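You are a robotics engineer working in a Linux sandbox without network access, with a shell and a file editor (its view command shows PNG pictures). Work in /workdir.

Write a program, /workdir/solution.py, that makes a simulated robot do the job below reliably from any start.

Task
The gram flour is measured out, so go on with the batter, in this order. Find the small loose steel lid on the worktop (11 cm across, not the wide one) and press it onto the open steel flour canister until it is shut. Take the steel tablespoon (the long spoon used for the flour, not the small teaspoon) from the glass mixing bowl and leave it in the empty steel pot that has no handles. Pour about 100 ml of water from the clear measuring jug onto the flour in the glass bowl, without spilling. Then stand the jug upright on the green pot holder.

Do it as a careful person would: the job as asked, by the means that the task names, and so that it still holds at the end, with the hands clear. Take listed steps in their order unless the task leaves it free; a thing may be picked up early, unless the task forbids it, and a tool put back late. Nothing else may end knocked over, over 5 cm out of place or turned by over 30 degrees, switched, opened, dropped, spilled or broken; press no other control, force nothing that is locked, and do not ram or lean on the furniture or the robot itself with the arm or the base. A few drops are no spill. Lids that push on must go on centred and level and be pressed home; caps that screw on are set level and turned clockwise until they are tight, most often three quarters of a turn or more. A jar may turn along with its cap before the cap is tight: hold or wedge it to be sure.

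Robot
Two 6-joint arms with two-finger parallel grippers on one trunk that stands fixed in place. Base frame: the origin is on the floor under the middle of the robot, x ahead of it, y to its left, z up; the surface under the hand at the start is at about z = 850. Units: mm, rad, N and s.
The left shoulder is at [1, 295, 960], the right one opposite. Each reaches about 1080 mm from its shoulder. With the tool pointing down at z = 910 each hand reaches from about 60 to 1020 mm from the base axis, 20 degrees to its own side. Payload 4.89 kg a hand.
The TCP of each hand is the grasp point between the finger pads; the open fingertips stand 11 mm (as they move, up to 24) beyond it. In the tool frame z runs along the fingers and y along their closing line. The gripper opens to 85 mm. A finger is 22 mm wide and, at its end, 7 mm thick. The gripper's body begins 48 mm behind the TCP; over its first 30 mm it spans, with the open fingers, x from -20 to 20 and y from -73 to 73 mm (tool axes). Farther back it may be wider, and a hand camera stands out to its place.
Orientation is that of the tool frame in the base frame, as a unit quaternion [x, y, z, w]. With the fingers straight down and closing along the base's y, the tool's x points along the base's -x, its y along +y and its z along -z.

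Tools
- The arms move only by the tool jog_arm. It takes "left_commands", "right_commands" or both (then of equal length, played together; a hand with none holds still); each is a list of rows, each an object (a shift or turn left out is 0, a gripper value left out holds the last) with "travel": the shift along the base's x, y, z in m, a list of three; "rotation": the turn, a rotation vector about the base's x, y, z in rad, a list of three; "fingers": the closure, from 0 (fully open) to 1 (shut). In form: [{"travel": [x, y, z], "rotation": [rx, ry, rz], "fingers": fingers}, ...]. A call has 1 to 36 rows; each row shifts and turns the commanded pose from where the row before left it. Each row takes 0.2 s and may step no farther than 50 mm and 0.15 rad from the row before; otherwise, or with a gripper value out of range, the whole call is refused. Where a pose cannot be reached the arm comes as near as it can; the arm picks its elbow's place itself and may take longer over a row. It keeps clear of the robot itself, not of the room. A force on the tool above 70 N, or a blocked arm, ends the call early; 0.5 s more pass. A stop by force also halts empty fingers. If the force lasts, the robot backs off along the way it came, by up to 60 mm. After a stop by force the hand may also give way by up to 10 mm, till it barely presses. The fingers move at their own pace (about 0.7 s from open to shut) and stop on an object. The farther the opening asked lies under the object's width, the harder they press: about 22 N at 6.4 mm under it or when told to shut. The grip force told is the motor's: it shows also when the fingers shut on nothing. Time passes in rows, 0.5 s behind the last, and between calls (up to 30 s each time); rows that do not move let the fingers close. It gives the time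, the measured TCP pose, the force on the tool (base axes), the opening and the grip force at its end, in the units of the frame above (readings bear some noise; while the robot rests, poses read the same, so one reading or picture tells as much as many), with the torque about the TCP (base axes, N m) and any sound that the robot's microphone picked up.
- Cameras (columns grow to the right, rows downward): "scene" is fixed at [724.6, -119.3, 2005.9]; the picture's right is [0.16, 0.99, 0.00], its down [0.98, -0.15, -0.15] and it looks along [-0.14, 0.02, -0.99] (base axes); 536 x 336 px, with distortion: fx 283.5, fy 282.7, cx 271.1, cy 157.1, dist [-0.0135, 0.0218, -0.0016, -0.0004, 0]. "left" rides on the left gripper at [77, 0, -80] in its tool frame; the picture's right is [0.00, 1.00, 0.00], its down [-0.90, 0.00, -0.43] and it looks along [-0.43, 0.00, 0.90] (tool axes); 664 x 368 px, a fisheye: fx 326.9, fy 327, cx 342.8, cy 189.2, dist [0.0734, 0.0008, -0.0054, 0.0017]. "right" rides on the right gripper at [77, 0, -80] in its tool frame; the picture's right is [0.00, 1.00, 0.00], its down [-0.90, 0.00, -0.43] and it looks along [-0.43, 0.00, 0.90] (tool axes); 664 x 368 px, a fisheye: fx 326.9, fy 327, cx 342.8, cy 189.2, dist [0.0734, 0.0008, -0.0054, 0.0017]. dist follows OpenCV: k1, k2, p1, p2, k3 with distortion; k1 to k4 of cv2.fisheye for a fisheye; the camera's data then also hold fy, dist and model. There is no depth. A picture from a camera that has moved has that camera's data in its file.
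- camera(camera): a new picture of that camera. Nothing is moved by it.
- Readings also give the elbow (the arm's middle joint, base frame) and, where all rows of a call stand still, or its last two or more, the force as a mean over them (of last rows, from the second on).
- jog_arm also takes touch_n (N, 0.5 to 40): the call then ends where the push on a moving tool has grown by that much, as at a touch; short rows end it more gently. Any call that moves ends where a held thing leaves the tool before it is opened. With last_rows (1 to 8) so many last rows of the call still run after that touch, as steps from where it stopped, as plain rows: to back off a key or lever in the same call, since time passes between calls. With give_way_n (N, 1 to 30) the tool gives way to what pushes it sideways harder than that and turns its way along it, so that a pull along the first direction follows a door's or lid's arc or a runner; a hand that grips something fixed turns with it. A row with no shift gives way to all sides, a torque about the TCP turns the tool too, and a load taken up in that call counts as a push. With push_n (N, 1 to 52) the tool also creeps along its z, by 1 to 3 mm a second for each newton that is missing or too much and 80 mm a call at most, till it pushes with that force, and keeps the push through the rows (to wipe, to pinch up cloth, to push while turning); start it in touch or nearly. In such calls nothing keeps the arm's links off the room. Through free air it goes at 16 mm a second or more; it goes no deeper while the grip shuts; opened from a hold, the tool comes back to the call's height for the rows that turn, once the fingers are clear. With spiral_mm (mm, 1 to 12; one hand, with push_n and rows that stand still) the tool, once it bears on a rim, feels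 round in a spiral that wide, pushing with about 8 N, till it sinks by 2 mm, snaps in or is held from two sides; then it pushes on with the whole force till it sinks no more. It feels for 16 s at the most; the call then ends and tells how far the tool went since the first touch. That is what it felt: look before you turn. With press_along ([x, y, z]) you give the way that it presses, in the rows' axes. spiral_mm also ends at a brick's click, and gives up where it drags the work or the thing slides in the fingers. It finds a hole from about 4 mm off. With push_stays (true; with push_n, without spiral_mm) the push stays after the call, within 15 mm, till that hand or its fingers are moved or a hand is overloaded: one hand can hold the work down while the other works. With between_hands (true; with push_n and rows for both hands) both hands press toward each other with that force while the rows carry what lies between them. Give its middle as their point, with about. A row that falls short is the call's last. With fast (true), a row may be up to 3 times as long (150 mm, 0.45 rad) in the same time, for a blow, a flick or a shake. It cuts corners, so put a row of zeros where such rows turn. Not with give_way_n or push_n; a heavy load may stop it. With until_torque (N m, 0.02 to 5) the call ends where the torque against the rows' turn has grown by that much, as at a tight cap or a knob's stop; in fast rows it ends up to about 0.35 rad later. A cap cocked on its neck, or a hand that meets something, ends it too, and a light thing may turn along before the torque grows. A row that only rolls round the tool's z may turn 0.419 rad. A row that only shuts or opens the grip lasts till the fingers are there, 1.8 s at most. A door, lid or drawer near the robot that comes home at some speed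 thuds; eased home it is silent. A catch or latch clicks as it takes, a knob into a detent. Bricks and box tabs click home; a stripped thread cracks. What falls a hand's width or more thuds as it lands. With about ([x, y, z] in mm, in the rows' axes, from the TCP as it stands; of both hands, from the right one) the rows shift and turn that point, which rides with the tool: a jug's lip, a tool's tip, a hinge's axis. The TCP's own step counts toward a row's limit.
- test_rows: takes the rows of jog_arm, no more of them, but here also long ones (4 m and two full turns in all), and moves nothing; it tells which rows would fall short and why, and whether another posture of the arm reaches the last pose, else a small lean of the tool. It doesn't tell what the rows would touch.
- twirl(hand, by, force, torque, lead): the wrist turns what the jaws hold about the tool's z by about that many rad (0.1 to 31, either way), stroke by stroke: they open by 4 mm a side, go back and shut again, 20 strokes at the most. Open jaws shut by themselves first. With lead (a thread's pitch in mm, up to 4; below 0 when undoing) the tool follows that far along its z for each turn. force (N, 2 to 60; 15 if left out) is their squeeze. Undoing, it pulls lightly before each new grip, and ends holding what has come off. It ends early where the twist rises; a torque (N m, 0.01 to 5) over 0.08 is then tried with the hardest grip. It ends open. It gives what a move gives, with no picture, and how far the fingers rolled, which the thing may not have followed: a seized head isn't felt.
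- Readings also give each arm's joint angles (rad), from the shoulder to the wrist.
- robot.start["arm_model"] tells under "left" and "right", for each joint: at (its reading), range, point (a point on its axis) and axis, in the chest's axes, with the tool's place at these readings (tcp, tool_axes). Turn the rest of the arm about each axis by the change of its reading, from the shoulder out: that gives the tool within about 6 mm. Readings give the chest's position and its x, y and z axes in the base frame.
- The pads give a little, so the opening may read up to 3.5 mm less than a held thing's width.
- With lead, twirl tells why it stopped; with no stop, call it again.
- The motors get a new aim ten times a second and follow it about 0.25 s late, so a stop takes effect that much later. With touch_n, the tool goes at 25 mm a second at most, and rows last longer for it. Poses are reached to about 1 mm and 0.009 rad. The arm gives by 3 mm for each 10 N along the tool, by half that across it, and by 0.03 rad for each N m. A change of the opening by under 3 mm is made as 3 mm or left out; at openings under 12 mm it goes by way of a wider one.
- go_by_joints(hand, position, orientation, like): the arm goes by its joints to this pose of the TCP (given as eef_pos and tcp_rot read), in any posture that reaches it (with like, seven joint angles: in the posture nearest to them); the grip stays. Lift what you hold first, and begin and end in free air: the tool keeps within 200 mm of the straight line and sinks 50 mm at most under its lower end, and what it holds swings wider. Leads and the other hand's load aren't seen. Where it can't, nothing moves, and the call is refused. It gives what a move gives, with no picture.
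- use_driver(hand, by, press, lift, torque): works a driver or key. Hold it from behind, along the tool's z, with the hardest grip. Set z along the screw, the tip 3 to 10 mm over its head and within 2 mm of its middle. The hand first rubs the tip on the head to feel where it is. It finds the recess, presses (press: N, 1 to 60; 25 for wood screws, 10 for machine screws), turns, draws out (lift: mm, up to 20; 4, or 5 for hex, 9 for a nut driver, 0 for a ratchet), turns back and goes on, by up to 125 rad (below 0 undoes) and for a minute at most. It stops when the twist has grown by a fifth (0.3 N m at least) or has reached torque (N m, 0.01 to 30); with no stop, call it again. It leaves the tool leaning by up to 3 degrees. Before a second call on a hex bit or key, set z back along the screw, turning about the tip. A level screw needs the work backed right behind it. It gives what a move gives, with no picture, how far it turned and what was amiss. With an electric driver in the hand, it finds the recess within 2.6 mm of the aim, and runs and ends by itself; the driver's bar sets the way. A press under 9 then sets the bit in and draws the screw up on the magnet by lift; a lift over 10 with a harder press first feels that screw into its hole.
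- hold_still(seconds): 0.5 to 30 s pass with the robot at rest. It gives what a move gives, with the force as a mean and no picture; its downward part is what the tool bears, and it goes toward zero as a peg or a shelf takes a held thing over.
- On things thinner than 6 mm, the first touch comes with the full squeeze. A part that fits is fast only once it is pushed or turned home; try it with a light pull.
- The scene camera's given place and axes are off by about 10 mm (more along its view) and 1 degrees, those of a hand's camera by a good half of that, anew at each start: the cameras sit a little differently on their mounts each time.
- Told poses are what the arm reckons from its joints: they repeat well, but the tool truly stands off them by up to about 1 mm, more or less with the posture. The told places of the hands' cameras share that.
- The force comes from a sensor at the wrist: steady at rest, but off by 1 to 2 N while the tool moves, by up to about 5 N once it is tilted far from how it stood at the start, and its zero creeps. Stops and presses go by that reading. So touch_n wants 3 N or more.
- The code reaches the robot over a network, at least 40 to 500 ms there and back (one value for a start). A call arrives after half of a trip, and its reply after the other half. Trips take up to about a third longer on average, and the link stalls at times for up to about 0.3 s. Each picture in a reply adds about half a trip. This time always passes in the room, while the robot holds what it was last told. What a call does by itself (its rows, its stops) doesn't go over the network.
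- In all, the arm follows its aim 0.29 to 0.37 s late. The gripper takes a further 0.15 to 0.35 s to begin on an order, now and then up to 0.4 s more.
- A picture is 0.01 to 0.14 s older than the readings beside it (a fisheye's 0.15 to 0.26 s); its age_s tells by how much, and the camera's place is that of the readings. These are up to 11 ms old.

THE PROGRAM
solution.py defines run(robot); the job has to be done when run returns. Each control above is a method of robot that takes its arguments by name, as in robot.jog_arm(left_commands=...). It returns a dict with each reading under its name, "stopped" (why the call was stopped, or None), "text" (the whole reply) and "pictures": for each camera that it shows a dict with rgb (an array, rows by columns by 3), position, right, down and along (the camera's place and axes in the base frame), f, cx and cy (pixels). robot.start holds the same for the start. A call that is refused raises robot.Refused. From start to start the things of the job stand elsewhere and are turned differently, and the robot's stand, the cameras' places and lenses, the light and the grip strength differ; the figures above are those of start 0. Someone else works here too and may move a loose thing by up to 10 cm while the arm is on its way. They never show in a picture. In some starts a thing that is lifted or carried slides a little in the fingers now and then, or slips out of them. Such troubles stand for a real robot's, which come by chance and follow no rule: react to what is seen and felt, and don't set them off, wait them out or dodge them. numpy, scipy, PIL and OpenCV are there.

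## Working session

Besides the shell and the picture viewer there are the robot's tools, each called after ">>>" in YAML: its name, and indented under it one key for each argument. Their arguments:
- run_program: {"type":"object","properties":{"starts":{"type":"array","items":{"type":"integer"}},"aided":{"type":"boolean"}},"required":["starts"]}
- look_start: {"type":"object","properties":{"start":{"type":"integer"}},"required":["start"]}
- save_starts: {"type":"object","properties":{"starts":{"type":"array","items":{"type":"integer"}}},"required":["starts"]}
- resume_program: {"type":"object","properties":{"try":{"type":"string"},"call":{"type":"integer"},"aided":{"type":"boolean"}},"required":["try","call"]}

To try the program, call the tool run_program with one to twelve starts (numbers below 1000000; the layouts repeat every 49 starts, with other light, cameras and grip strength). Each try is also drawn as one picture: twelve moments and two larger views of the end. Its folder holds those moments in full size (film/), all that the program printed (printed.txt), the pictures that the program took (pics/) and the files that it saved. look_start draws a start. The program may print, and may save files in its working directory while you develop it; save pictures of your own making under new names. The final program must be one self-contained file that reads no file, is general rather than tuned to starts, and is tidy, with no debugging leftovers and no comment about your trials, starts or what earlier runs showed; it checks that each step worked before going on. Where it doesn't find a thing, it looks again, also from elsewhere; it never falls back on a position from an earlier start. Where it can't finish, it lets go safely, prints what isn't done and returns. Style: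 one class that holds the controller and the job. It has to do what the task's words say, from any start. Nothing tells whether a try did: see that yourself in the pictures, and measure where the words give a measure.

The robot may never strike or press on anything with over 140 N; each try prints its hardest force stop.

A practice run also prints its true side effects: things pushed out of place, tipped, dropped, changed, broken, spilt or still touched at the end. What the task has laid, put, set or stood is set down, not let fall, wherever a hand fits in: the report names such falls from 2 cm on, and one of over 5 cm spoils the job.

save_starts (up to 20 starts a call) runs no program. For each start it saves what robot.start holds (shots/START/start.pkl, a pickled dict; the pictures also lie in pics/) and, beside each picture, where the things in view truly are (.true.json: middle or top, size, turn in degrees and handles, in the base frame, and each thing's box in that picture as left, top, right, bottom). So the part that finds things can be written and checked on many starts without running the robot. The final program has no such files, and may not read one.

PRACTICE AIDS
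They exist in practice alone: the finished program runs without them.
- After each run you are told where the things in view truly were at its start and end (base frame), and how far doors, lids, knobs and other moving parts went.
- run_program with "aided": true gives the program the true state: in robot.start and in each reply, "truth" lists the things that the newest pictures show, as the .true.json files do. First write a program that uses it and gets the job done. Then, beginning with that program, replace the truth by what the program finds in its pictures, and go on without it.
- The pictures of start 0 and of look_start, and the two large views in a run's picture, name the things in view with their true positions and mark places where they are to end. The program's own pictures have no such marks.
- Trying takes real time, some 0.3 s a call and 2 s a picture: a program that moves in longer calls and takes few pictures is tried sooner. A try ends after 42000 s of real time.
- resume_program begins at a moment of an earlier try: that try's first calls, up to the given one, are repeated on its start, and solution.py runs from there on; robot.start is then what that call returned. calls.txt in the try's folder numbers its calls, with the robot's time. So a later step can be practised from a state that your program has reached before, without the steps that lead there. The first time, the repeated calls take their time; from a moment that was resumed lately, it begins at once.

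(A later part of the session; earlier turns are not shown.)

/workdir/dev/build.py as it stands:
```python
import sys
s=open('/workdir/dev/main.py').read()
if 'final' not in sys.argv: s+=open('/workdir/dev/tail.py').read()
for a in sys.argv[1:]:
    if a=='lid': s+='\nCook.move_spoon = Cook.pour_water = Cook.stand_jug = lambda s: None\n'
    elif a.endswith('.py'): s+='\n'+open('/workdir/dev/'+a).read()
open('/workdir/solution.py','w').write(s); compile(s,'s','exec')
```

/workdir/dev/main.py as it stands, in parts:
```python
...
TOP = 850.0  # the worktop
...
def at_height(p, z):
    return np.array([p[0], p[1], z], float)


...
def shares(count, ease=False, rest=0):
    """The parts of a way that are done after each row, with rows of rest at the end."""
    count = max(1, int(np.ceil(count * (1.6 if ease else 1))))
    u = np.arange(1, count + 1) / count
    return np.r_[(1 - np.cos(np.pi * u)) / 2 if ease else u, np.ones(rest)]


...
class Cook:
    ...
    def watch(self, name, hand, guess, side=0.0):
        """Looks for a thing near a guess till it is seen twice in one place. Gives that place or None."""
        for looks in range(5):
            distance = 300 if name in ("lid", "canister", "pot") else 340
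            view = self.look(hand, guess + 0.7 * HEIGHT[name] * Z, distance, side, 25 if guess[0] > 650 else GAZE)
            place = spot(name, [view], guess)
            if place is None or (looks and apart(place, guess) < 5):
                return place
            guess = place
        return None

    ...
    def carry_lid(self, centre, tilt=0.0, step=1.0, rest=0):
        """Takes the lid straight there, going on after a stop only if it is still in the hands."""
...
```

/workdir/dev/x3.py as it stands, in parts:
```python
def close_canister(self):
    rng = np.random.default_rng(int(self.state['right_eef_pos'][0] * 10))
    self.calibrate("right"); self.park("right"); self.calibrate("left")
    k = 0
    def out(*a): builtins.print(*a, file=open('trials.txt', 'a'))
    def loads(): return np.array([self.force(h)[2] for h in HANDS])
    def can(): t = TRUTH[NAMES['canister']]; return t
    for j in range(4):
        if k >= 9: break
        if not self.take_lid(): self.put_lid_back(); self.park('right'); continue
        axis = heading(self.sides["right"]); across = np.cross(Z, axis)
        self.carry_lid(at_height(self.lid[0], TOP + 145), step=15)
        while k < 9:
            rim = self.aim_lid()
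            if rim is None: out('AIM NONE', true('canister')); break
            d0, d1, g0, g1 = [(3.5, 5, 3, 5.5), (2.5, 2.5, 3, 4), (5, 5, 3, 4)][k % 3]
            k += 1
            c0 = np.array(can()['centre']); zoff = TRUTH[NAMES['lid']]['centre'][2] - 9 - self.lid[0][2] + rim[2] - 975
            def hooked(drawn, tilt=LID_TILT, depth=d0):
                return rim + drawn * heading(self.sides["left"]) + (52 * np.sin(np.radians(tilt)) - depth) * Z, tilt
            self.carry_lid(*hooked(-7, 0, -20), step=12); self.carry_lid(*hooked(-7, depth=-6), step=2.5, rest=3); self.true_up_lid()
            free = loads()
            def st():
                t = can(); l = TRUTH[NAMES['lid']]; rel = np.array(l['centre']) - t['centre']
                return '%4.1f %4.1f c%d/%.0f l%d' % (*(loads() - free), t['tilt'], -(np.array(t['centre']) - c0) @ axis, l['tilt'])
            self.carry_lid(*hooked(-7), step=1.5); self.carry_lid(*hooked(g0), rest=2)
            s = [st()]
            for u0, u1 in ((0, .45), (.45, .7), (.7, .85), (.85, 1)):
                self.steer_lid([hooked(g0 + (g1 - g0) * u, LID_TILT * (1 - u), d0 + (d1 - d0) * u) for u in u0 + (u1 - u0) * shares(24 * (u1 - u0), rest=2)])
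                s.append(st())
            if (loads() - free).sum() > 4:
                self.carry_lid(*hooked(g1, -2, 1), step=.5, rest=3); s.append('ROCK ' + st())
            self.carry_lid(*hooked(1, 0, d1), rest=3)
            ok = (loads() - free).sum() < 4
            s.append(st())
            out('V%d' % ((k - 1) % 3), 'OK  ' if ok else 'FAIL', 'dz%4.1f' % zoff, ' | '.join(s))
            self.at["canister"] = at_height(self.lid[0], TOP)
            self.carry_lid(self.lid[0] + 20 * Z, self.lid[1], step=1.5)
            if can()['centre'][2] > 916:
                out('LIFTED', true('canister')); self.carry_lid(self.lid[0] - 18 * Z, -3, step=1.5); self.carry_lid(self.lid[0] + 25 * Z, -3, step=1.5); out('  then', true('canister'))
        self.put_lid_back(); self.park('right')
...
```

```bash
cd /workdir; for d in runs/031*; do echo == $d; cat $d/trials.txt; done
```

```text
== runs/031_start21
V0 OK   dz-0.7 -1.5  1.2 c0/6 l8 | -1.9  0.8 c0/6 l4 | -2.9  2.0 c0/7 l3 | -2.5  1.4 c0/8 l1 | -3.0  2.2 c0/8 l0 | -3.2  2.8 c0/5 l1
V1 FAIL dz-1.2  0.9  0.0 c0/3 l9 |  0.2 -0.8 c0/3 l4 |  0.1  1.7 c0/3 l2 |  3.9  3.3 c0/3 l1 |  7.6  3.8 c0/3 l1 | ROCK  9.1  1.1 c0/3 l1 |  5.2  0.5 c0/1 l2
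V2 OK   dz-1.7  0.1 -0.2 c0/4 l10 | -0.3 -0.9 c0/4 l6 | -0.5 -0.1 c0/4 l3 | -1.9  0.9 c0/4 l1 | -1.3  1.2 c0/4 l1 | -3.3  3.0 c0/1 l1
V0 OK   dz-1.4  0.4 -0.8 c0/4 l9 |  0.2 -0.8 c0/5 l5 | -0.1  0.3 c0/6 l3 | -0.8  0.8 c0/6 l2 | -1.9  1.1 c0/7 l0 | -0.9  0.6 c0/4 l0
V1 OK   dz-1.5 -0.2  0.6 c0/3 l10 |  0.2  1.0 c0/3 l5 | -1.6  1.5 c0/3 l3 | -1.7  2.2 c0/3 l1 | -1.3  2.4 c0/3 l1 | -3.0  3.7 c0/2 l1
V2 OK   dz-1.4 -0.3 -1.3 c0/4 l10 | -0.7  0.1 c0/4 l4 | -1.3  0.0 c0/4 l2 | -1.7  1.0 c0/4 l0 | -1.5  0.4 c0/4 l1 | -1.7  0.7 c0/2 l1
V0 OK   dz-1.2  0.4 -1.1 c0/3 l10 | -0.2 -1.7 c0/4 l6 | -0.4  0.1 c0/5 l4 | -1.3 -0.5 c0/5 l2 | -1.4 -0.2 c0/6 l1 | -1.7  1.2 c0/4 l1
V1 OK   dz-0.9  0.5 -1.0 c0/4 l10 |  0.0  0.1 c0/5 l5 | -0.8  0.5 c0/5 l2 | -1.4  0.9 c0/5 l1 | -1.2  1.6 c0/5 l1 | -1.8  2.1 c0/3 l1
V2 OK   dz-0.8  1.3 -1.8 c0/2 l10 |  0.6 -1.5 c0/3 l5 | -1.5  0.2 c0/3 l2 | -1.4  0.7 c0/3 l0 | -1.8  0.7 c0/3 l1 | -1.4  1.0 c0/2 l2
== runs/031_start32
V0 OK   dz 0.5 -0.8  0.8 c0/4 l9 | -0.1  1.7 c0/6 l5 | -1.0  1.5 c0/6 l3 | -2.3  2.0 c0/6 l1 | -2.1  1.3 c0/6 l0 | -3.5  2.5 c0/2 l0
V1 OK   dz 0.0 -0.6  0.0 c0/5 l9 | -0.9  0.0 c0/6 l4 | -2.3  1.4 c0/6 l1 | -2.1  1.1 c0/6 l0 | -2.3  1.8 c0/6 l1 | -3.0  2.2 c0/4 l2
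V2 OK   dz 0.3 -0.2 -0.1 c0/4 l10 |  0.4 -0.2 c0/4 l5 | -0.8  0.4 c0/4 l3 | -1.7  1.2 c0/4 l2 | -1.7  1.1 c0/4 l0 | -1.9  1.8 c0/2 l0
V0 OK   dz 0.5  0.6 -0.8 c0/4 l10 | -0.5 -0.5 c0/5 l7 | -1.4  0.0 c0/5 l4 | -2.4  1.2 c0/6 l3 | -1.4  0.8 c0/6 l1 | -1.3  0.4 c0/2 l1
V1 OK   dz 0.6 -0.4  1.1 c0/4 l9 | -1.1  1.8 c0/5 l3 | -1.7  2.6 c0/5 l1 | -2.6  3.2 c0/5 l1 | -3.5  4.2 c0/5 l2 | -3.0  3.0 c0/3 l2
V2 OK   dz 0.5  0.2 -0.6 c0/2 l9 | -0.1 -1.0 c0/3 l5 | -0.4  0.1 c0/3 l3 | -0.8  0.6 c0/3 l1 | -2.8  2.1 c0/3 l1 | -2.2  2.0 c0/2 l1
V0 OK   dz-0.0  0.9 -0.2 c0/4 l10 |  0.1  0.7 c0/6 l6 | -0.1  0.2 c0/6 l4 | -0.7  1.1 c0/6 l2 | -1.5  1.5 c0/6 l1 | -1.6  1.9 c0/3 l1
V1 OK   dz 0.5 -1.0  0.8 c0/4 l9 | -1.8  1.3 c0/5 l4 | -2.5  2.2 c0/5 l1 | -3.3  2.7 c0/5 l0 | -4.0  3.7 c0/5 l2 | -3.6  3.8 c0/4 l2
V2 OK   dz-0.0  1.4 -1.1 c0/3 l11 |  1.2 -1.6 c0/3 l7 | -0.2 -0.3 c0/3 l3 | -1.1  0.9 c0/3 l2 | -1.6  1.3 c0/4 l0 | -1.3  0.8 c0/3 l0
== runs/031_start34
V0 OK   dz-0.0  0.8 -1.1 c0/3 l8 |  0.1  0.2 c0/4 l5 |  0.2  0.6 c0/5 l3 | -0.6  1.1 c0/5 l2 | -0.6  1.1 c0/6 l0 |  0.3  0.6 c0/1 l0
V1 OK   dz-0.0 -1.9  0.8 c0/3 l8 | -0.7  1.5 c0/3 l4 | -2.5  2.7 c0/4 l1 | -2.1  2.4 c0/4 l0 | -2.4  3.2 c0/3 l2 | -2.8  3.7 c0/0 l2
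V2 FAIL dz-0.4  0.8 -1.3 c0/3 l9 |  2.0  1.0 c0/3 l4 |  5.9  4.0 c0/3 l3 |  6.9  4.0 c0/3 l3 | 10.7  3.3 c0/3 l3 | ROCK  7.5  0.2 c0/4 l2 |  9.1  4.0 c0/2 l3
V0 OK   dz-0.4  0.4 -0.1 c0/4 l10 | -0.8  0.2 c0/5 l6 | -1.1  1.3 c0/6 l4 | -2.3  2.1 c0/7 l3 | -1.7  1.7 c0/7 l2 | -0.8  1.7 c0/3 l1
V1 FAIL dz-0.3 -1.6  1.8 c0/5 l10 | -2.5  1.9 c0/5 l6 | -3.0  2.5 c0/5 l3 | -1.7  5.0 c0/5 l1 |  1.1  6.2 c0/5 l1 | ROCK  4.1  4.1 c0/5 l1 |  1.2  5.4 c0/6 l0
V2 FAIL dz 0.7 -0.4 -0.7 c0/3 l10 | -0.4 -0.4 c0/3 l6 |  2.1  1.6 c0/3 l3 |  5.3  3.6 c0/3 l3 |  7.3  2.3 c0/3 l4 | ROCK  4.6  0.6 c0/3 l2 |  7.5  4.1 c0/0 l3
V0 OK   dz 0.3  0.2 -0.8 c0/4 l10 |  0.4  0.4 c0/4 l6 | -0.8  1.5 c0/5 l4 |  3.3  1.6 c0/6 l4 |  7.6  2.9 c0/6 l4 | ROCK  6.0  0.4 c1/6 l3 | -0.6  1.9 c0/2 l2
V1 OK   dz 0.2  1.2 -1.1 c0/4 l11 |  0.6 -0.6 c0/4 l6 |  0.1  0.4 c0/4 l4 | -0.4  0.3 c0/4 l2 |  3.8  1.7 c0/4 l3 | ROCK  5.4  1.2 c0/4 l2 |  1.3  0.4 c0/1 l3
V2 OK   dz 0.2 -0.1  0.4 c0/3 l10 | -0.3  0.1 c0/3 l6 |  1.6  3.3 c0/3 l4 |  3.2  5.0 c0/3 l3 |  5.7  3.7 c0/3 l4 | ROCK -2.0  1.5 c0/3 l2 | -2.6  2.7 c0/0 l3
== runs/031_start36
V0 OK   dz-0.6 -1.2 -0.1 c0/4 l8 | -1.9  1.2 c0/6 l4 | -1.9  2.3 c0/6 l2 | -2.8  2.9 c0/7 l1 | -3.5  3.2 c0/7 l1 | -2.5  2.9 c0/4 l1
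V1 OK   dz-0.2 -0.6 -0.2 c0/3 l8 | -1.6  1.2 c0/4 l4 | -2.0  1.5 c0/4 l2 | -3.3  2.2 c0/4 l0 | -2.5  1.8 c0/4 l2 | -2.3  1.9 c0/2 l2
V2 OK   dz-0.6 -0.3 -0.3 c0/4 l9 | -0.7  0.8 c0/4 l5 | -1.0  0.7 c0/4 l2 | -2.6  2.4 c0/4 l0 | -1.7  1.7 c0/4 l1 | -2.8  2.4 c0/2 l1
V0 OK   dz-0.4  0.9 -0.3 c0/4 l9 | -0.3  0.8 c0/5 l5 | -1.0  1.6 c0/7 l3 | -1.5  2.4 c0/7 l2 | -1.5  1.9 c0/8 l1 | -1.0  1.7 c0/6 l0
V1 OK   dz-0.9  0.2  0.4 c0/2 l9 | -1.7  1.9 c0/3 l4 | -1.3  2.9 c0/3 l2 | -3.6  4.4 c0/3 l0 | -2.4  3.7 c0/3 l1 | -2.4  3.3 c0/2 l1
V2 OK   dz-0.4  0.3 -0.9 c0/3 l9 | -1.1  0.6 c0/4 l4 | -1.9  0.9 c0/4 l2 | -2.2  1.5 c0/4 l1 | -1.9  1.8 c0/4 l1 | -2.5  2.1 c0/3 l1
V0 OK   dz-0.2 -0.2  0.0 c0/3 l9 | -0.4  0.9 c0/4 l6 | -1.0  1.1 c0/5 l4 | -0.7  1.3 c0/5 l2 | -1.1  2.5 c0/6 l0 | -1.3  2.1 c0/4 l1
V1 OK   dz-0.2 -1.0  0.3 c0/4 l9 | -1.7  0.9 c0/4 l5 | -3.4  2.3 c0/4 l2 | -2.8  2.4 c0/4 l0 | -3.4  3.2 c0/4 l2 | -3.8  3.0 c0/4 l2
V2 OK   dz-0.9  0.6 -1.4 c0/3 l8 |  0.1 -0.6 c0/3 l4 | -1.0  1.0 c0/3 l2 | -1.2  1.4 c0/3 l0 | -2.2  2.3 c0/3 l1 | -1.3  1.4 c0/2 l1
== runs/031_start48
V0 OK   dz-0.8  0.3  0.2 c0/5 l7 | -0.4  1.1 c0/7 l3 | -0.8  2.1 c0/7 l1 | -0.6  2.2 c0/7 l1 | -2.1  3.9 c0/8 l2 | -2.0  2.9 c0/4 l2
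V1 FAIL dz-0.6  1.4 -1.4 c0/3 l9 | -0.5  0.5 c0/3 l4 |  0.0  1.1 c0/3 l2 |  2.6  1.8 c0/3 l1 |  5.7  2.1 c0/3 l1 | ROCK  8.5  0.8 c0/3 l1 |  5.0  1.8 c0/1 l1
V2 OK   dz-1.4  0.5 -1.7 c0/5 l10 |  1.2  0.7 c0/5 l5 |  5.2  1.6 c0/5 l4 |  8.9  2.3 c0/5 l4 |  9.3  3.0 c0/4 l3 | ROCK -2.7  1.5 c0/4 l3 | -2.8  2.3 c0/2 l1
V0 OK   dz-0.7  0.4 -0.7 c0/4 l10 | -0.1 -0.3 c0/5 l6 | -0.7  0.5 c0/6 l4 | -0.4  1.0 c0/6 l3 | -1.7  1.1 c0/6 l1 | -2.2  1.8 c0/2 l1
V1 FAIL dz-1.3 -0.3  0.6 c0/4 l9 | -2.0  1.9 c0/4 l5 |  0.6  5.6 c0/4 l2 |  2.2  7.9 c0/4 l1 |  3.3  7.8 c0/4 l0 | ROCK  5.1  4.8 c0/4 l0 |  4.0  6.0 c0/3 l1
V2 OK   dz-1.2  1.6 -1.5 c0/3 l9 |  0.1 -0.5 c0/4 l5 | -0.5  0.9 c0/4 l2 | -2.4  1.8 c0/4 l1 | -2.0  1.9 c0/4 l1 | -3.3  2.7 c0/3 l2
V0 OK   dz-1.7  0.5 -0.7 c0/4 l10 | -0.2 -0.2 c0/5 l6 | -0.5  0.2 c0/5 l4 | -0.9  0.2 c0/5 l3 | -0.6  0.9 c0/6 l1 | -1.8  1.6 c0/3 l1
V1 OK   dz-1.0  0.0  1.2 c0/2 l9 | -1.8  3.3 c0/3 l4 | -2.5  3.4 c0/3 l2 | -3.0  3.8 c0/3 l0 | -3.4  4.5 c0/3 l2 | -4.7  5.1 c0/2 l2
V2 OK   dz-0.6  1.6 -1.9 c0/2 l10 |  0.7  0.4 c0/2 l5 | -1.1  1.3 c0/2 l2 | -0.9  1.4 c0/2 l1 | -2.3  2.8 c0/2 l2 | -2.3  2.0 c0/1 l1
== runs/031_start9
V0 OK   dz-1.3 -0.9  0.1 c0/4 l7 | -1.4  1.0 c0/4 l4 | -3.0  1.7 c0/5 l2 | -2.9  1.8 c0/6 l1 | -2.9  1.7 c0/6 l1 | -3.9  2.2 c0/2 l2
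V1 OK   dz-0.8 -0.6  0.4 c0/2 l7 | -1.6  1.7 c0/2 l3 | -1.2  3.6 c0/2 l1 |  2.6  3.4 c0/3 l0 |  5.1  3.2 c0/3 l1 | ROCK  3.5  2.4 c0/3 l0 | -3.0  3.5 c0/-0 l0
V2 OK   dz-1.4  0.0 -0.5 c0/3 l10 | -0.3  1.4 c0/3 l6 |  4.1  2.6 c0/3 l4 |  5.4  2.5 c0/3 l4 |  7.1  3.0 c0/3 l3 | ROCK  2.8  0.7 c0/4 l2 | -2.8  2.4 c0/1 l1
AIM NONE T[545, 161, 912] y150 t0
V0 OK   dz-0.9 -1.0  0.2 c0/3 l8 | -1.6  1.4 c0/4 l4 | -2.4  1.5 c0/5 l2 | -3.0  2.1 c0/6 l1 | -3.5  3.0 c0/6 l0 | -3.1  1.9 c0/3 l1
V1 OK   dz-0.6  0.0 -0.5 c0/2 l8 | -1.5  1.5 c0/3 l3 | -2.0  1.0 c0/3 l0 | -3.8  2.8 c0/3 l1 | -3.6  3.2 c0/3 l3 | -3.7  2.4 c0/1 l3
AIM NONE T[547, 163, 912] y154 t0
V2 OK   dz-0.7  1.3 -1.3 c0/0 l9 | -0.4 -0.5 c0/1 l4 | -1.0  0.4 c0/1 l2 | -2.0  0.8 c0/1 l1 | -2.8  2.2 c0/1 l3 | -2.3  1.4 c0/-1 l2
V0 OK   dz-1.2  1.0 -0.5 c0/0 l9 |  0.4  1.4 c0/1 l5 | -0.2  1.4 c0/1 l3 | -1.8  1.6 c0/2 l1 | -1.4  1.9 c0/2 l0 | -1.9  2.3 c0/-1 l1
V1 OK   dz-1.3  0.0  0.2 c0/2 l9 | -1.0  0.2 c0/2 l4 | -1.7  1.4 c0/2 l1 | -2.2  2.1 c0/2 l0 | -3.0  2.0 c0/2 l2 | -3.3  2.6 c0/1 l2
V2 OK   dz-1.1  0.3 -0.9 c0/0 l9 | -0.3  0.5 c0/1 l5 | -1.7  1.5 c0/1 l1 | -2.6  2.0 c0/1 l0 | -2.4  2.1 c0/1 l2 | -3.2  1.8 c0/0 l2
```

```bash
cd /workdir/dev; python3 - <<'E'
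s=open('x3.py').read()
s=s.replace("[(3.5, 5, 3, 5.5), (2.5, 2.5, 3, 4), (5, 5, 3, 4)][k % 3]","[(3.5, 5, 2, 8), (4.5, 4.5, 2, 8), (3.5, 5, 2, 12)][k % 3]\n            err = rng.normal(size=3) * [0.8, 0.8, 0.6]; rim = rim + err[0] * axis + err[1] * across + err[2] * Z")
s=s.replace("((0, .45), (.45, .7), (.7, .85), (.85, 1))","((0, 1),)").replace("shares(24 * (u1 - u0), rest=2)","shares(30, rest=2)")
s=s.replace("'dz%4.1f' % zoff,","'dz%4.1f' % zoff, err[:2],")
s=s.replace("""            self.at["canister"] = at_height(self.lid[0], TOP)
""","""            if not ok: self.carry_lid(*hooked(1, -3, -2), step=.7)
            self.at["canister"] = at_height(self.lid[0], TOP)
""").replace("k >= 9","k >= 12").replace("k < 9","k < 12").replace("range(4)","range(5)")
s=s.replace("self.carry_lid(*hooked(1, 0, d1), rest=3)","self.carry_lid(*hooked(-1, 0, d1), rest=3)").replace("hooked(1, -3, -2)","hooked(-1, -3, -2)")
open('x3.py','w').write(s)
E
python3 build.py lid x3.py
```

```text
(no output)
```

>>> run_program:
  starts: [48,34,21,9,36,27]
  aided: true

```text
start 48: the program ran to its end; ended at 520 s after 268 calls; force stops 0; side effects: none; picture: runs/032_start48/film.png
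truly, at the start (base frame, mm): gram flour canister middle [436.0, 104.0, 912.0], turned -144.0 degrees; steel tablespoon middle [868.0, -167.0, 905.0], turned -152.0 degrees; small steel pot middle [392.0, -103.0, 894.0], turned 124.0 degrees; measuring jug middle [744.0, -372.0, 922.0], turned -2.0 degrees; glass mixing bowl middle [902.0, -131.0, 890.0], turned -90.0 degrees; pot holder middle [408.0, -401.0, 856.0], turned -83.0 degrees; steel kadai pan middle [745.0, -640.0, 1036.0], turned -65.0 degrees; ladle middle [600.0, -100.0, 894.0], turned -86.0 degrees; skimmer middle [931.0, -520.0, 1237.0], turned -175.0 degrees; gram flour canister lid middle [440.0, 260.0, 859.0], turned -90.0 degrees; big burner pan support middle [745.0, -640.0, 964.0], turned -90.0 degrees; big burner knob middle [556.0, -640.0, 906.0], turned to 0.0 degrees (shut 0.0, open 170.0); turner middle [930.0, -620.0, 1246.0], turned 180.0 degrees; chopped coriander bowl middle [705.0, -90.0, 868.0], turned -90.0 degrees; chopped onion bowl middle [700.0, 100.0, 868.0], turned -90.0 degrees
truly, at the end (base frame, mm): gram flour canister middle [434.0, 96.0, 912.0], turned -136.0 degrees; steel tablespoon middle [868.0, -167.0, 905.0], turned -152.0 degrees; small steel pot middle [390.0, -107.0, 894.0], turned 123.0 degrees; measuring jug middle [744.0, -372.0, 922.0], turned -2.0 degrees; glass mixing bowl middle [902.0, -131.0, 890.0], turned -90.0 degrees; pot holder middle [408.0, -401.0, 856.0], turned -83.0 degrees
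truly, parts that move: big burner knob turns from 0 (shut) to 170 (open) degrees: 0 at the start, 0 to 0 on the way, 0 at the end; kitchen scale tare button slides from 0 (shut) to 2 (open) mm: -0 at the start, -0 to -0 on the way, -0 at the end; top brown cabinet drawer slides from 0 (shut) to 575 (open) mm: 0 at the start, 0 to 0 on the way, 0 at the end

start 34: the program ran to its end; ended at 307 s after 154 calls; force stops 0; side effects: none; picture: runs/032_start34/film.png
truly, at the start (base frame, mm): gram flour canister middle [406.0, 104.0, 912.0], turned 77.0 degrees; steel tablespoon middle [868.0, -117.0, 905.0], turned -152.0 degrees; small steel pot middle [420.0, -113.0, 894.0], turned 30.0 degrees; measuring jug middle [715.0, -265.0, 922.0], turned -125.0 degrees; glass mixing bowl middle [902.0, -81.0, 890.0], turned -90.0 degrees; pot holder middle [414.0, -378.0, 856.0], turned 168.0 degrees; gram flour canister lid middle [440.0, 310.0, 859.0], turned -90.0 degrees; chopped onion bowl middle [700.0, 150.0, 868.0], turned -90.0 degrees; chopped green chilli bowl middle [695.0, 55.0, 868.0], turned -90.0 degrees; spice box lid middle [645.0, 360.0, 857.0], turned -90.0 degrees; chopped coriander bowl middle [705.0, -40.0, 868.0], turned -90.0 degrees; ladle middle [600.0, -50.0, 894.0], turned -86.0 degrees; coriander powder cup middle [822.0, 313.0, 868.0], turned -90.0 degrees; teaspoon middle [450.0, 500.0, 857.0], turned -90.0 degrees; cumin seed cup middle [803.0, 374.0, 868.0], turned -90.0 degrees
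truly, at the end (base frame, mm): gram flour canister middle [403.0, 105.0, 912.0], turned 68.0 degrees; steel tablespoon middle [868.0, -117.0, 905.0], turned -152.0 degrees; small steel pot middle [420.0, -113.0, 894.0], turned 30.0 degrees; measuring jug middle [715.0, -265.0, 922.0], turned -125.0 degrees; glass mixing bowl middle [902.0, -81.0, 890.0], turned -90.0 degrees; pot holder middle [414.0, -378.0, 856.0], turned 168.0 degrees
truly, parts that move: kitchen scale tare button slides from 0 (shut) to 2 (open) mm: -0 at the start, -0 to -0 on the way, -0 at the end
Stopped: the canister was not found. Not done: press the lid onto the canister; leave the tablespoon in the pot; pour 100 ml of water onto the flour; stand the jug on the pot holder.

start 21: the program ran to its end; ended at 567 s after 246 calls; force stops 0; side effects: none; picture: runs/032_start21/film.png
truly, at the start (base frame, mm): gram flour canister middle [433.0, 92.0, 912.0], turned -149.0 degrees; steel tablespoon middle [868.0, -167.0, 905.0], turned -152.0 degrees; small steel pot middle [365.0, -103.0, 894.0], turned -123.0 degrees; measuring jug middle [690.0, -343.0, 922.0], turned -172.0 degrees; glass mixing bowl middle [902.0, -131.0, 890.0], turned -90.0 degrees; pot holder middle [368.0, -389.0, 856.0], turned -179.0 degrees; ladle middle [600.0, -100.0, 894.0], turned -86.0 degrees; chopped coriander bowl middle [705.0, -90.0, 868.0], turned -90.0 degrees; steel kadai pan middle [745.0, -640.0, 1036.0], turned -65.0 degrees; gram flour canister lid middle [440.0, 260.0, 859.0], turned -90.0 degrees; big burner knob middle [556.0, -640.0, 906.0], turned to 0.0 degrees (shut 0.0, open 170.0); skimmer middle [931.0, -520.0, 1237.0], turned -175.0 degrees;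 big burner pan support middle [745.0, -640.0, 964.0], turned -90.0 degrees; pot cupboard drawer middle [570.0, -340.0, 726.0], slid to 0.0 (shut 0.0, open 575.0)
truly, at the end (base frame, mm): gram flour canister middle [433.0, 94.0, 912.0], turned -155.0 degrees; steel tablespoon middle [868.0, -167.0, 905.0], turned -152.0 degrees; small steel pot middle [365.0, -103.0, 894.0], turned -123.0 degrees; measuring jug middle [690.0, -343.0, 922.0], turned -172.0 degrees; glass mixing bowl middle [902.0, -131.0, 890.0], turned -90.0 degrees; pot holder middle [368.0, -389.0, 856.0], turned -179.0 degrees
truly, parts that move: big burner knob turns from 0 (shut) to 170 (open) degrees: 0 at the start, 0 to 0 on the way, 0 at the end; pot cupboard drawer slides from 0 (shut) to 575 (open) mm: 0 at the start, 0 to 0 on the way, 0 at the end; kitchen scale tare button slides from 0 (shut) to 2 (open) mm: -0 at the start, -0 to -0 on the way, -0 at the end; top brown cabinet drawer slides from 0 (shut) to 575 (open) mm: 0 at the start, 0 to 0 on the way, 0 at the end

start 9: the program ran to its end; ended at 764 s after 379 calls; force stops 0; side effects: none; picture: runs/032_start9/film.png
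truly, at the start (base frame, mm): gram flour canister middle [543.0, 161.0, 912.0], turned 148.0 degrees; steel tablespoon middle [968.0, -117.0, 905.0], turned -152.0 degrees; small steel pot middle [498.0, -53.0, 894.0], turned -37.0 degrees; measuring jug middle [855.0, -286.0, 922.0], turned 178.0 degrees; glass mixing bowl middle [1002.0, -81.0, 890.0], turned -90.0 degrees; pot holder middle [505.0, -359.0, 856.0], turned -177.0 degrees; gram flour canister lid middle [540.0, 310.0, 859.0], turned -90.0 degrees; ladle middle [700.0, -50.0, 894.0], turned -86.0 degrees; chopped onion bowl middle [800.0, 150.0, 868.0], turned -90.0 degrees; chopped green chilli bowl middle [795.0, 55.0, 868.0], turned -90.0 degrees; spice box lid middle [745.0, 360.0, 857.0], turned -90.0 degrees; chopped coriander bowl middle [805.0, -40.0, 868.0], turned -90.0 degrees; teaspoon middle [550.0, 500.0, 857.0], turned -90.0 degrees
truly, at the end (base frame, mm): gram flour canister middle [541.0, 168.0, 912.0], turned 146.0 degrees; steel tablespoon middle [968.0, -117.0, 905.0], turned -152.0 degrees; small steel pot middle [498.0, -53.0, 894.0], turned -37.0 degrees; measuring jug middle [855.0, -286.0, 922.0], turned 178.0 degrees; glass mixing bowl middle [1002.0, -81.0, 890.0], turned -90.0 degrees; pot holder middle [505.0, -359.0, 856.0], turned -177.0 degrees
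truly, parts that move: kitchen scale tare button slides from 0 (shut) to 2 (open) mm: -0 at the start, -0 to -0 on the way, -0 at the end

start 36: the program ran to its end; ended at 579 s after 297 calls; force stops 0; side effects: none; picture: runs/032_start36/film.png
truly, at the start (base frame, mm): gram flour canister middle [435.0, 208.0, 912.0], turned 36.0 degrees; steel tablespoon middle [968.0, -67.0, 905.0], turned -152.0 degrees; small steel pot middle [469.0, -33.0, 894.0], turned 103.0 degrees; measuring jug middle [834.0, -247.0, 922.0], turned -179.0 degrees; glass mixing bowl middle [1002.0, -31.0, 890.0], turned -90.0 degrees; pot holder middle [564.0, -300.0, 856.0], turned 121.0 degrees; gram flour canister lid middle [540.0, 360.0, 859.0], turned -90.0 degrees; spice box lid middle [745.0, 410.0, 857.0], turned -90.0 degrees; teaspoon middle [550.0, 550.0, 857.0], turned -90.0 degrees; chopped onion bowl middle [800.0, 200.0, 868.0], turned -90.0 degrees
truly, at the end (base frame, mm): gram flour canister middle [427.0, 222.0, 912.0], turned 43.0 degrees; steel tablespoon middle [968.0, -67.0, 905.0], turned -152.0 degrees; small steel pot middle [469.0, -33.0, 894.0], turned 103.0 degrees; measuring jug middle [834.0, -247.0, 922.0], turned -179.0 degrees; glass mixing bowl middle [1002.0, -31.0, 890.0], turned -90.0 degrees; pot holder middle [564.0, -300.0, 856.0], turned 121.0 degrees; gram flour canister lid middle [427.0, 222.0, 971.0], turned -91.0 degrees
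truly, parts that move: kitchen scale tare button slides from 0 (shut) to 2 (open) mm: -0 at the start, -0 to -0 on the way, -0 at the end; top brown cabinet drawer slides from 0 (shut) to 575 (open) mm: 0 at the start, 0 to 0 on the way, 0 at the end; second brown cabinet drawer slides from 0 (shut) to 575 (open) mm: 0 at the start, 0 to 0 on the way, 0 at the end
Stopped: the canister was not found. Not done: press the lid onto the canister; leave the tablespoon in the pot; pour 100 ml of water onto the flour; stand the jug on the pot holder.

start 27: the program ran to its end; ended at 835 s after 378 calls; force stops 0; side effects: none; picture: runs/032_start27/film.png
truly, at the start (base frame, mm): gram flour canister middle [455.0, 70.0, 912.0], turned 5.0 degrees; steel tablespoon middle [868.0, -167.0, 905.0], turned -152.0 degrees; small steel pot middle [385.0, -116.0, 894.0], turned -54.0 degrees; measuring jug middle [907.0, -347.0, 922.0], turned 87.0 degrees; glass mixing bowl middle [902.0, -131.0, 890.0], turned -90.0 degrees; pot holder middle [413.0, -407.0, 856.0], turned -104.0 degrees; ladle middle [600.0, -100.0, 894.0], turned -86.0 degrees; gram flour canister lid middle [440.0, 260.0, 859.0], turned -90.0 degrees; chopped onion bowl middle [700.0, 100.0, 868.0], turned -90.0 degrees; chopped coriander bowl middle [705.0, -90.0, 868.0], turned -90.0 degrees; chopped green chilli bowl middle [695.0, 5.0, 868.0], turned -90.0 degrees; spice box lid middle [645.0, 310.0, 857.0], turned -90.0 degrees
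truly, at the end (base frame, mm): gram flour canister middle [455.0, 69.0, 912.0], turned 6.0 degrees; steel tablespoon middle [868.0, -167.0, 905.0], turned -152.0 degrees; small steel pot middle [385.0, -116.0, 894.0], turned -54.0 degrees; measuring jug middle [907.0, -347.0, 922.0], turned 87.0 degrees; glass mixing bowl middle [902.0, -131.0, 890.0], turned -90.0 degrees; pot holder middle [413.0, -407.0, 856.0], turned -104.0 degrees
truly, parts that move: kitchen scale tare button slides from 0 (shut) to 2 (open) mm: -0 at the start, -0 to -0 on the way, -0 at the end
```

```bash
cd /workdir; for d in runs/032*; do echo == $d; cat $d/trials.txt; done
```

```text
== runs/032_start21
V0 OK   dz-1.5 [0.1 0.7] -0.5 -0.6 c0/3 l9 | -2.2  1.3 c0/8 l0 | -2.9  1.8 c0/1 l0
V1 OK   dz-0.6 [-0.4  0.9] -0.8  0.6 c0/2 l8 | -2.5  3.0 c0/7 l3 | -4.1  3.5 c0/0 l3
V2 OK   dz-1.0 [ 0.4 -0.8]  0.4  0.0 c0/0 l9 |  0.1  0.1 c0/9 l1 |  0.0  0.1 c0/-1 l1
V0 OK   dz-1.6 [-1.1  0.3] -2.1  1.7 c0/3 l8 | -2.8  2.8 c0/8 l1 | -3.0  2.4 c0/2 l1
V1 OK   dz-1.8 [-0.4 -0. ] -0.3  0.9 c0/1 l8 | -1.9  1.6 c0/7 l3 | -1.9  1.6 c0/0 l3
V2 OK   dz-1.2 [-1.4  1.2] -0.1 -0.5 c0/1 l8 | -1.4  0.0 c0/11 l1 | -0.6  0.8 c0/1 l1
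V0 OK   dz-1.0 [ 1.1 -0.7] -0.2  0.3 c0/1 l9 | -1.0  1.3 c0/6 l2 | -2.6  2.0 c0/1 l7
AIM NONE T[432, 95, 912] y-157 t0
V1 OK   dz-0.6 [0.  0.2] -1.1  0.9 c0/2 l8 | -4.0  3.0 c0/9 l4 | -4.9  3.7 c0/1 l4
V2 OK   dz-0.9 [ 0.1 -1.3] -0.3  0.0 c0/2 l8 | -0.4  1.2 c0/11 l1 | -0.9  0.6 c0/1 l1
V0 OK   dz-1.5 [ 1.2 -1.2] -1.2  0.5 c0/0 l7 | -3.2  1.8 c0/7 l1 | -3.0  2.8 c0/-1 l1
V1 OK   dz-0.8 [0.7 0.1] -1.7  1.7 c0/0 l8 | -3.0  2.7 c0/6 l3 | -3.5  3.0 c0/-1 l3
V2 OK   dz-2.9 [-0.  -0.1]  0.8 -1.0 c0/1 l7 | -0.7  0.5 c0/11 l1 | -1.5  0.5 c0/0 l1
== runs/032_start27
V0 OK   dz-1.2 [-0.6  0.3] -0.6  0.3 c0/2 l8 | -2.8  3.7 c0/7 l0 | -2.4  2.3 c0/1 l0
V1 OK   dz-0.5 [ 0.3 -0.1] -0.8  1.3 c0/1 l8 | -3.1  3.7 c0/6 l4 | -2.9  3.6 c0/0 l3
AIM NONE T[457, 70, 912] y-1 t0
V2 OK   dz-0.0 [2.  0.5]  0.0  0.2 c0/0 l9 | -3.3  2.6 c0/11 l0 | -2.3  2.3 c0/-0 l0
V0 OK   dz-1.2 [-1.1  1. ] -1.7  1.4 c0/1 l8 | -3.3  2.3 c0/6 l1 | -3.8  3.9 c0/0 l1
V1 OK   dz-0.5 [-0.5 -0.2] -0.6  0.9 c0/2 l9 | -4.5  4.8 c0/8 l4 | -4.6  4.5 c0/1 l4
AIM NONE T[457, 71, 912] y-1 t0
V2 OK   dz 0.1 [-1.2  1.3] -0.7  0.4 c0/1 l8 | -2.3  2.2 c0/11 l0 | -2.8  2.4 c0/0 l0
V0 OK   dz 0.1 [-0.6 -0.4] -0.5  0.6 c0/2 l9 | -2.7  2.9 c0/8 l0 | -3.0  3.2 c0/1 l1
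V1 OK   dz-1.1 [ 0.7 -0.9] -1.1  0.1 c0/1 l8 | -4.4  4.2 c0/7 l4 | -4.3  4.6 c0/-0 l4
AIM NONE T[456, 71, 912] y6 t0
V2 OK   dz-0.4 [ 1.  -0.7]  0.0 -0.1 c0/0 l8 | -2.3  2.3 c0/10 l1 | -2.2  2.0 c0/-0 l1
V0 OK   dz-0.8 [-0.6  0.3]  0.2 -0.3 c0/1 l9 | -2.2  2.5 c0/7 l0 | -2.2  2.3 c0/1 l0
V1 OK   dz-0.0 [-1.3 -1.4] -0.4  0.2 c0/2 l9 | -4.2  4.7 c0/7 l4 | -4.6  4.6 c0/1 l4
AIM NONE T[455, 71, 912] y6 t0
V2 OK   dz-0.3 [-0.   0.5] -0.4 -0.3 c0/0 l9 | -2.4  2.1 c0/9 l0 | -2.3  1.4 c0/-2 l0
== runs/032_start34
V0 OK   dz-0.5 [-0.2  0.9]  0.2 -0.8 c0/2 l9 | -0.8  2.2 c0/8 l0 | -1.3  1.1 c0/-1 l0
V1 OK   dz 0.8 [-1.9 -0.2] -2.3  1.6 c0/5 l8 | -1.9  2.6 c0/10 l2 | -3.2  2.9 c0/2 l2
V2 OK   dz-1.0 [-0.2  0.9]  0.5 -1.2 c0/1 l9 | -0.8  0.7 c0/12 l1 | -0.4  0.6 c0/1 l1
V0 OK   dz 0.1 [-0.7  0.7] -0.6  0.1 c0/2 l9 | -1.5  2.5 c0/8 l1 | -1.8  2.5 c0/1 l1
V1 OK   dz-0.9 [ 0.3 -0.5]  0.1  0.3 c0/1 l9 | -0.7  1.4 c0/7 l1 |  0.3  0.2 c0/-1 l4
AIM NONE T[404, 104, 912] y68 t0
== runs/032_start36
V0 OK   dz-0.5 [-0.7  0. ] -1.1  1.6 c0/4 l8 | -2.4  3.3 c0/10 l1 | -2.0  3.0 c0/2 l0
V1 OK   dz-0.3 [ 0.3 -0.5] -0.7  0.6 c0/2 l8 | -2.3  2.7 c0/7 l3 | -2.0  2.8 c0/0 l3
AIM NONE T[433, 210, 912] y44 t0
V2 OK   dz-0.3 [ 0.8 -0.7] -0.8  0.8 c0/2 l9 | -2.8  2.3 c0/12 l1 | -2.9  2.3 c0/1 l1
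V0 OK   dz-0.1 [0.1 0.1] -0.7  1.5 c0/2 l8 | -2.4  3.8 c0/9 l1 | -2.6  3.4 c0/2 l1
V1 OK   dz 0.5 [-0.5 -0.4]  0.1  0.3 c0/2 l8 | -2.8  3.1 c0/8 l3 | -2.1  2.6 c0/1 l3
AIM NONE T[430, 214, 912] y41 t0
V2 OK   dz 0.1 [-0.8  0.5] -1.2  0.5 c0/3 l8 | -3.9  3.3 c0/12 l1 | -3.0  2.6 c0/2 l0
V0 OK   dz-1.0 [0.8 0.5] -0.4  0.2 c0/1 l9 | -2.7  2.7 c0/6 l0 | -2.2  2.0 c0/1 l0
V1 OK   dz 0.7 [-0.8 -0.7]  0.2 -0.1 c0/4 l9 | -2.0  3.2 c0/9 l2 | -2.5  2.0 c0/3 l2
V2 OK   dz 0.4 [-1.1 -0.8]  0.4 -0.2 c0/3 l8 | -0.3  0.9 c0/13 l1 |  0.0  0.3 c0/3 l1
V0 OK   dz-1.5 [-1.3  1. ] -0.8  0.7 c0/4 l9 | -5.9  5.7 c0/5 l9 | -4.2  5.7 c0/5 l9
AIM NONE T[427, 222, 912] y43 t0
== runs/032_start48
V0 OK   dz-1.6 [-1.5  0.7] -1.4  0.9 c0/6 l7 | -3.0  3.0 c0/12 l0 | -1.5  3.3 c0/4 l0
V1 OK   dz-1.2 [-0.2 -1.3] -0.6  0.0 c0/2 l9 | -2.3  2.1 c0/7 l2 | -3.2  3.0 c0/-0 l2
V2 OK   dz-1.2 [-0.6 -0.3]  0.4 -0.3 c0/2 l9 | -0.8  1.1 c0/11 l1 |  0.4  0.9 c0/1 l1
V0 OK   dz 0.1 [0.1 0.2] -2.0  0.4 c0/2 l8 | -2.7  2.8 c0/8 l1 | -4.5  3.0 c0/2 l1
V1 OK   dz-1.2 [ 0.6 -0.6]  0.0  1.3 c0/1 l8 | -2.0  3.4 c0/5 l3 | -3.0  4.0 c0/-1 l3
V2 OK   dz-1.6 [-0.9 -1.7] -0.3 -0.4 c0/3 l9 | -1.1  1.1 c0/11 l1 | -1.5  1.6 c0/0 l1
V0 OK   dz-0.5 [0.8 0.1] -1.1  1.2 c0/1 l8 | -2.8  3.6 c0/6 l1 | -1.0  2.8 c0/0 l1
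V1 OK   dz-2.3 [-0.5  0.1] -0.3  0.0 c0/2 l9 | -2.2  2.2 c0/7 l2 | -4.6  5.4 c0/-4 l5
AIM NONE T[434, 95, 912] y-135 t0
== runs/032_start9
V0 OK   dz-1.1 [-1.   0.3] -0.5  0.7 c0/4 l8 | -4.1  3.9 c0/10 l2 | -3.8  2.7 c0/1 l0
V1 OK   dz-0.5 [0.2 0.1] -0.3  0.0 c0/1 l8 | -5.1  3.7 c0/6 l4 | -3.3  2.8 c0/-2 l4
AIM NONE T[542, 162, 912] y152 t0
V2 OK   dz-0.2 [-0.3 -0.3] -1.3  1.3 c0/1 l8 | -3.8  3.2 c0/10 l1 | -3.7  3.3 c0/0 l2
V0 OK   dz-0.5 [-0.7  0.6]  0.2  0.7 c0/2 l8 | -3.5  4.2 c0/8 l1 | -3.9  3.8 c0/1 l1
V1 OK   dz-0.9 [ 1.  -0.5] -1.9  0.7 c0/0 l8 | -4.3  3.1 c0/6 l4 | -4.8  2.1 c0/-2 l4
AIM NONE T[539, 163, 912] y156 t0
V2 OK   dz-1.3 [-1.6 -2.1]  0.4  0.1 c0/4 l9 | -1.8  0.6 c0/14 l1 | -2.0  1.3 c0/1 l1
V0 OK   dz-1.4 [-1.2 -0.1] -0.3  0.9 c0/3 l8 | -3.9  4.5 c0/10 l1 | -3.4  3.2 c0/2 l1
V1 OK   dz-0.7 [-0.5  0.9]  0.1 -0.3 c0/2 l9 | -3.2  3.1 c0/7 l3 | -4.0  3.3 c0/-0 l3
AIM NONE T[541, 166, 912] y150 t0
V2 OK   dz-0.1 [ 1.  -0.3]  0.5 -0.2 c0/1 l10 | -2.6  2.8 c0/10 l1 | -2.2  1.3 c0/-1 l1
V0 OK   dz-1.6 [-0.   1.3] -0.8  0.9 c0/2 l9 | -3.3  3.8 c0/8 l0 | -3.6  2.9 c0/1 l0
V1 OK   dz-1.7 [-1.  -0.3] -0.7  0.6 c0/3 l10 | -3.9  3.9 c0/8 l2 | -3.6  2.2 c0/1 l3
AIM NONE T[542, 167, 912] y150 t0
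V2 OK   dz-0.8 [ 0.2 -1.7] -1.3  1.5 c0/3 l9 | -3.8  2.9 c0/12 l1 | -3.5  2.2 c0/-0 l0
```

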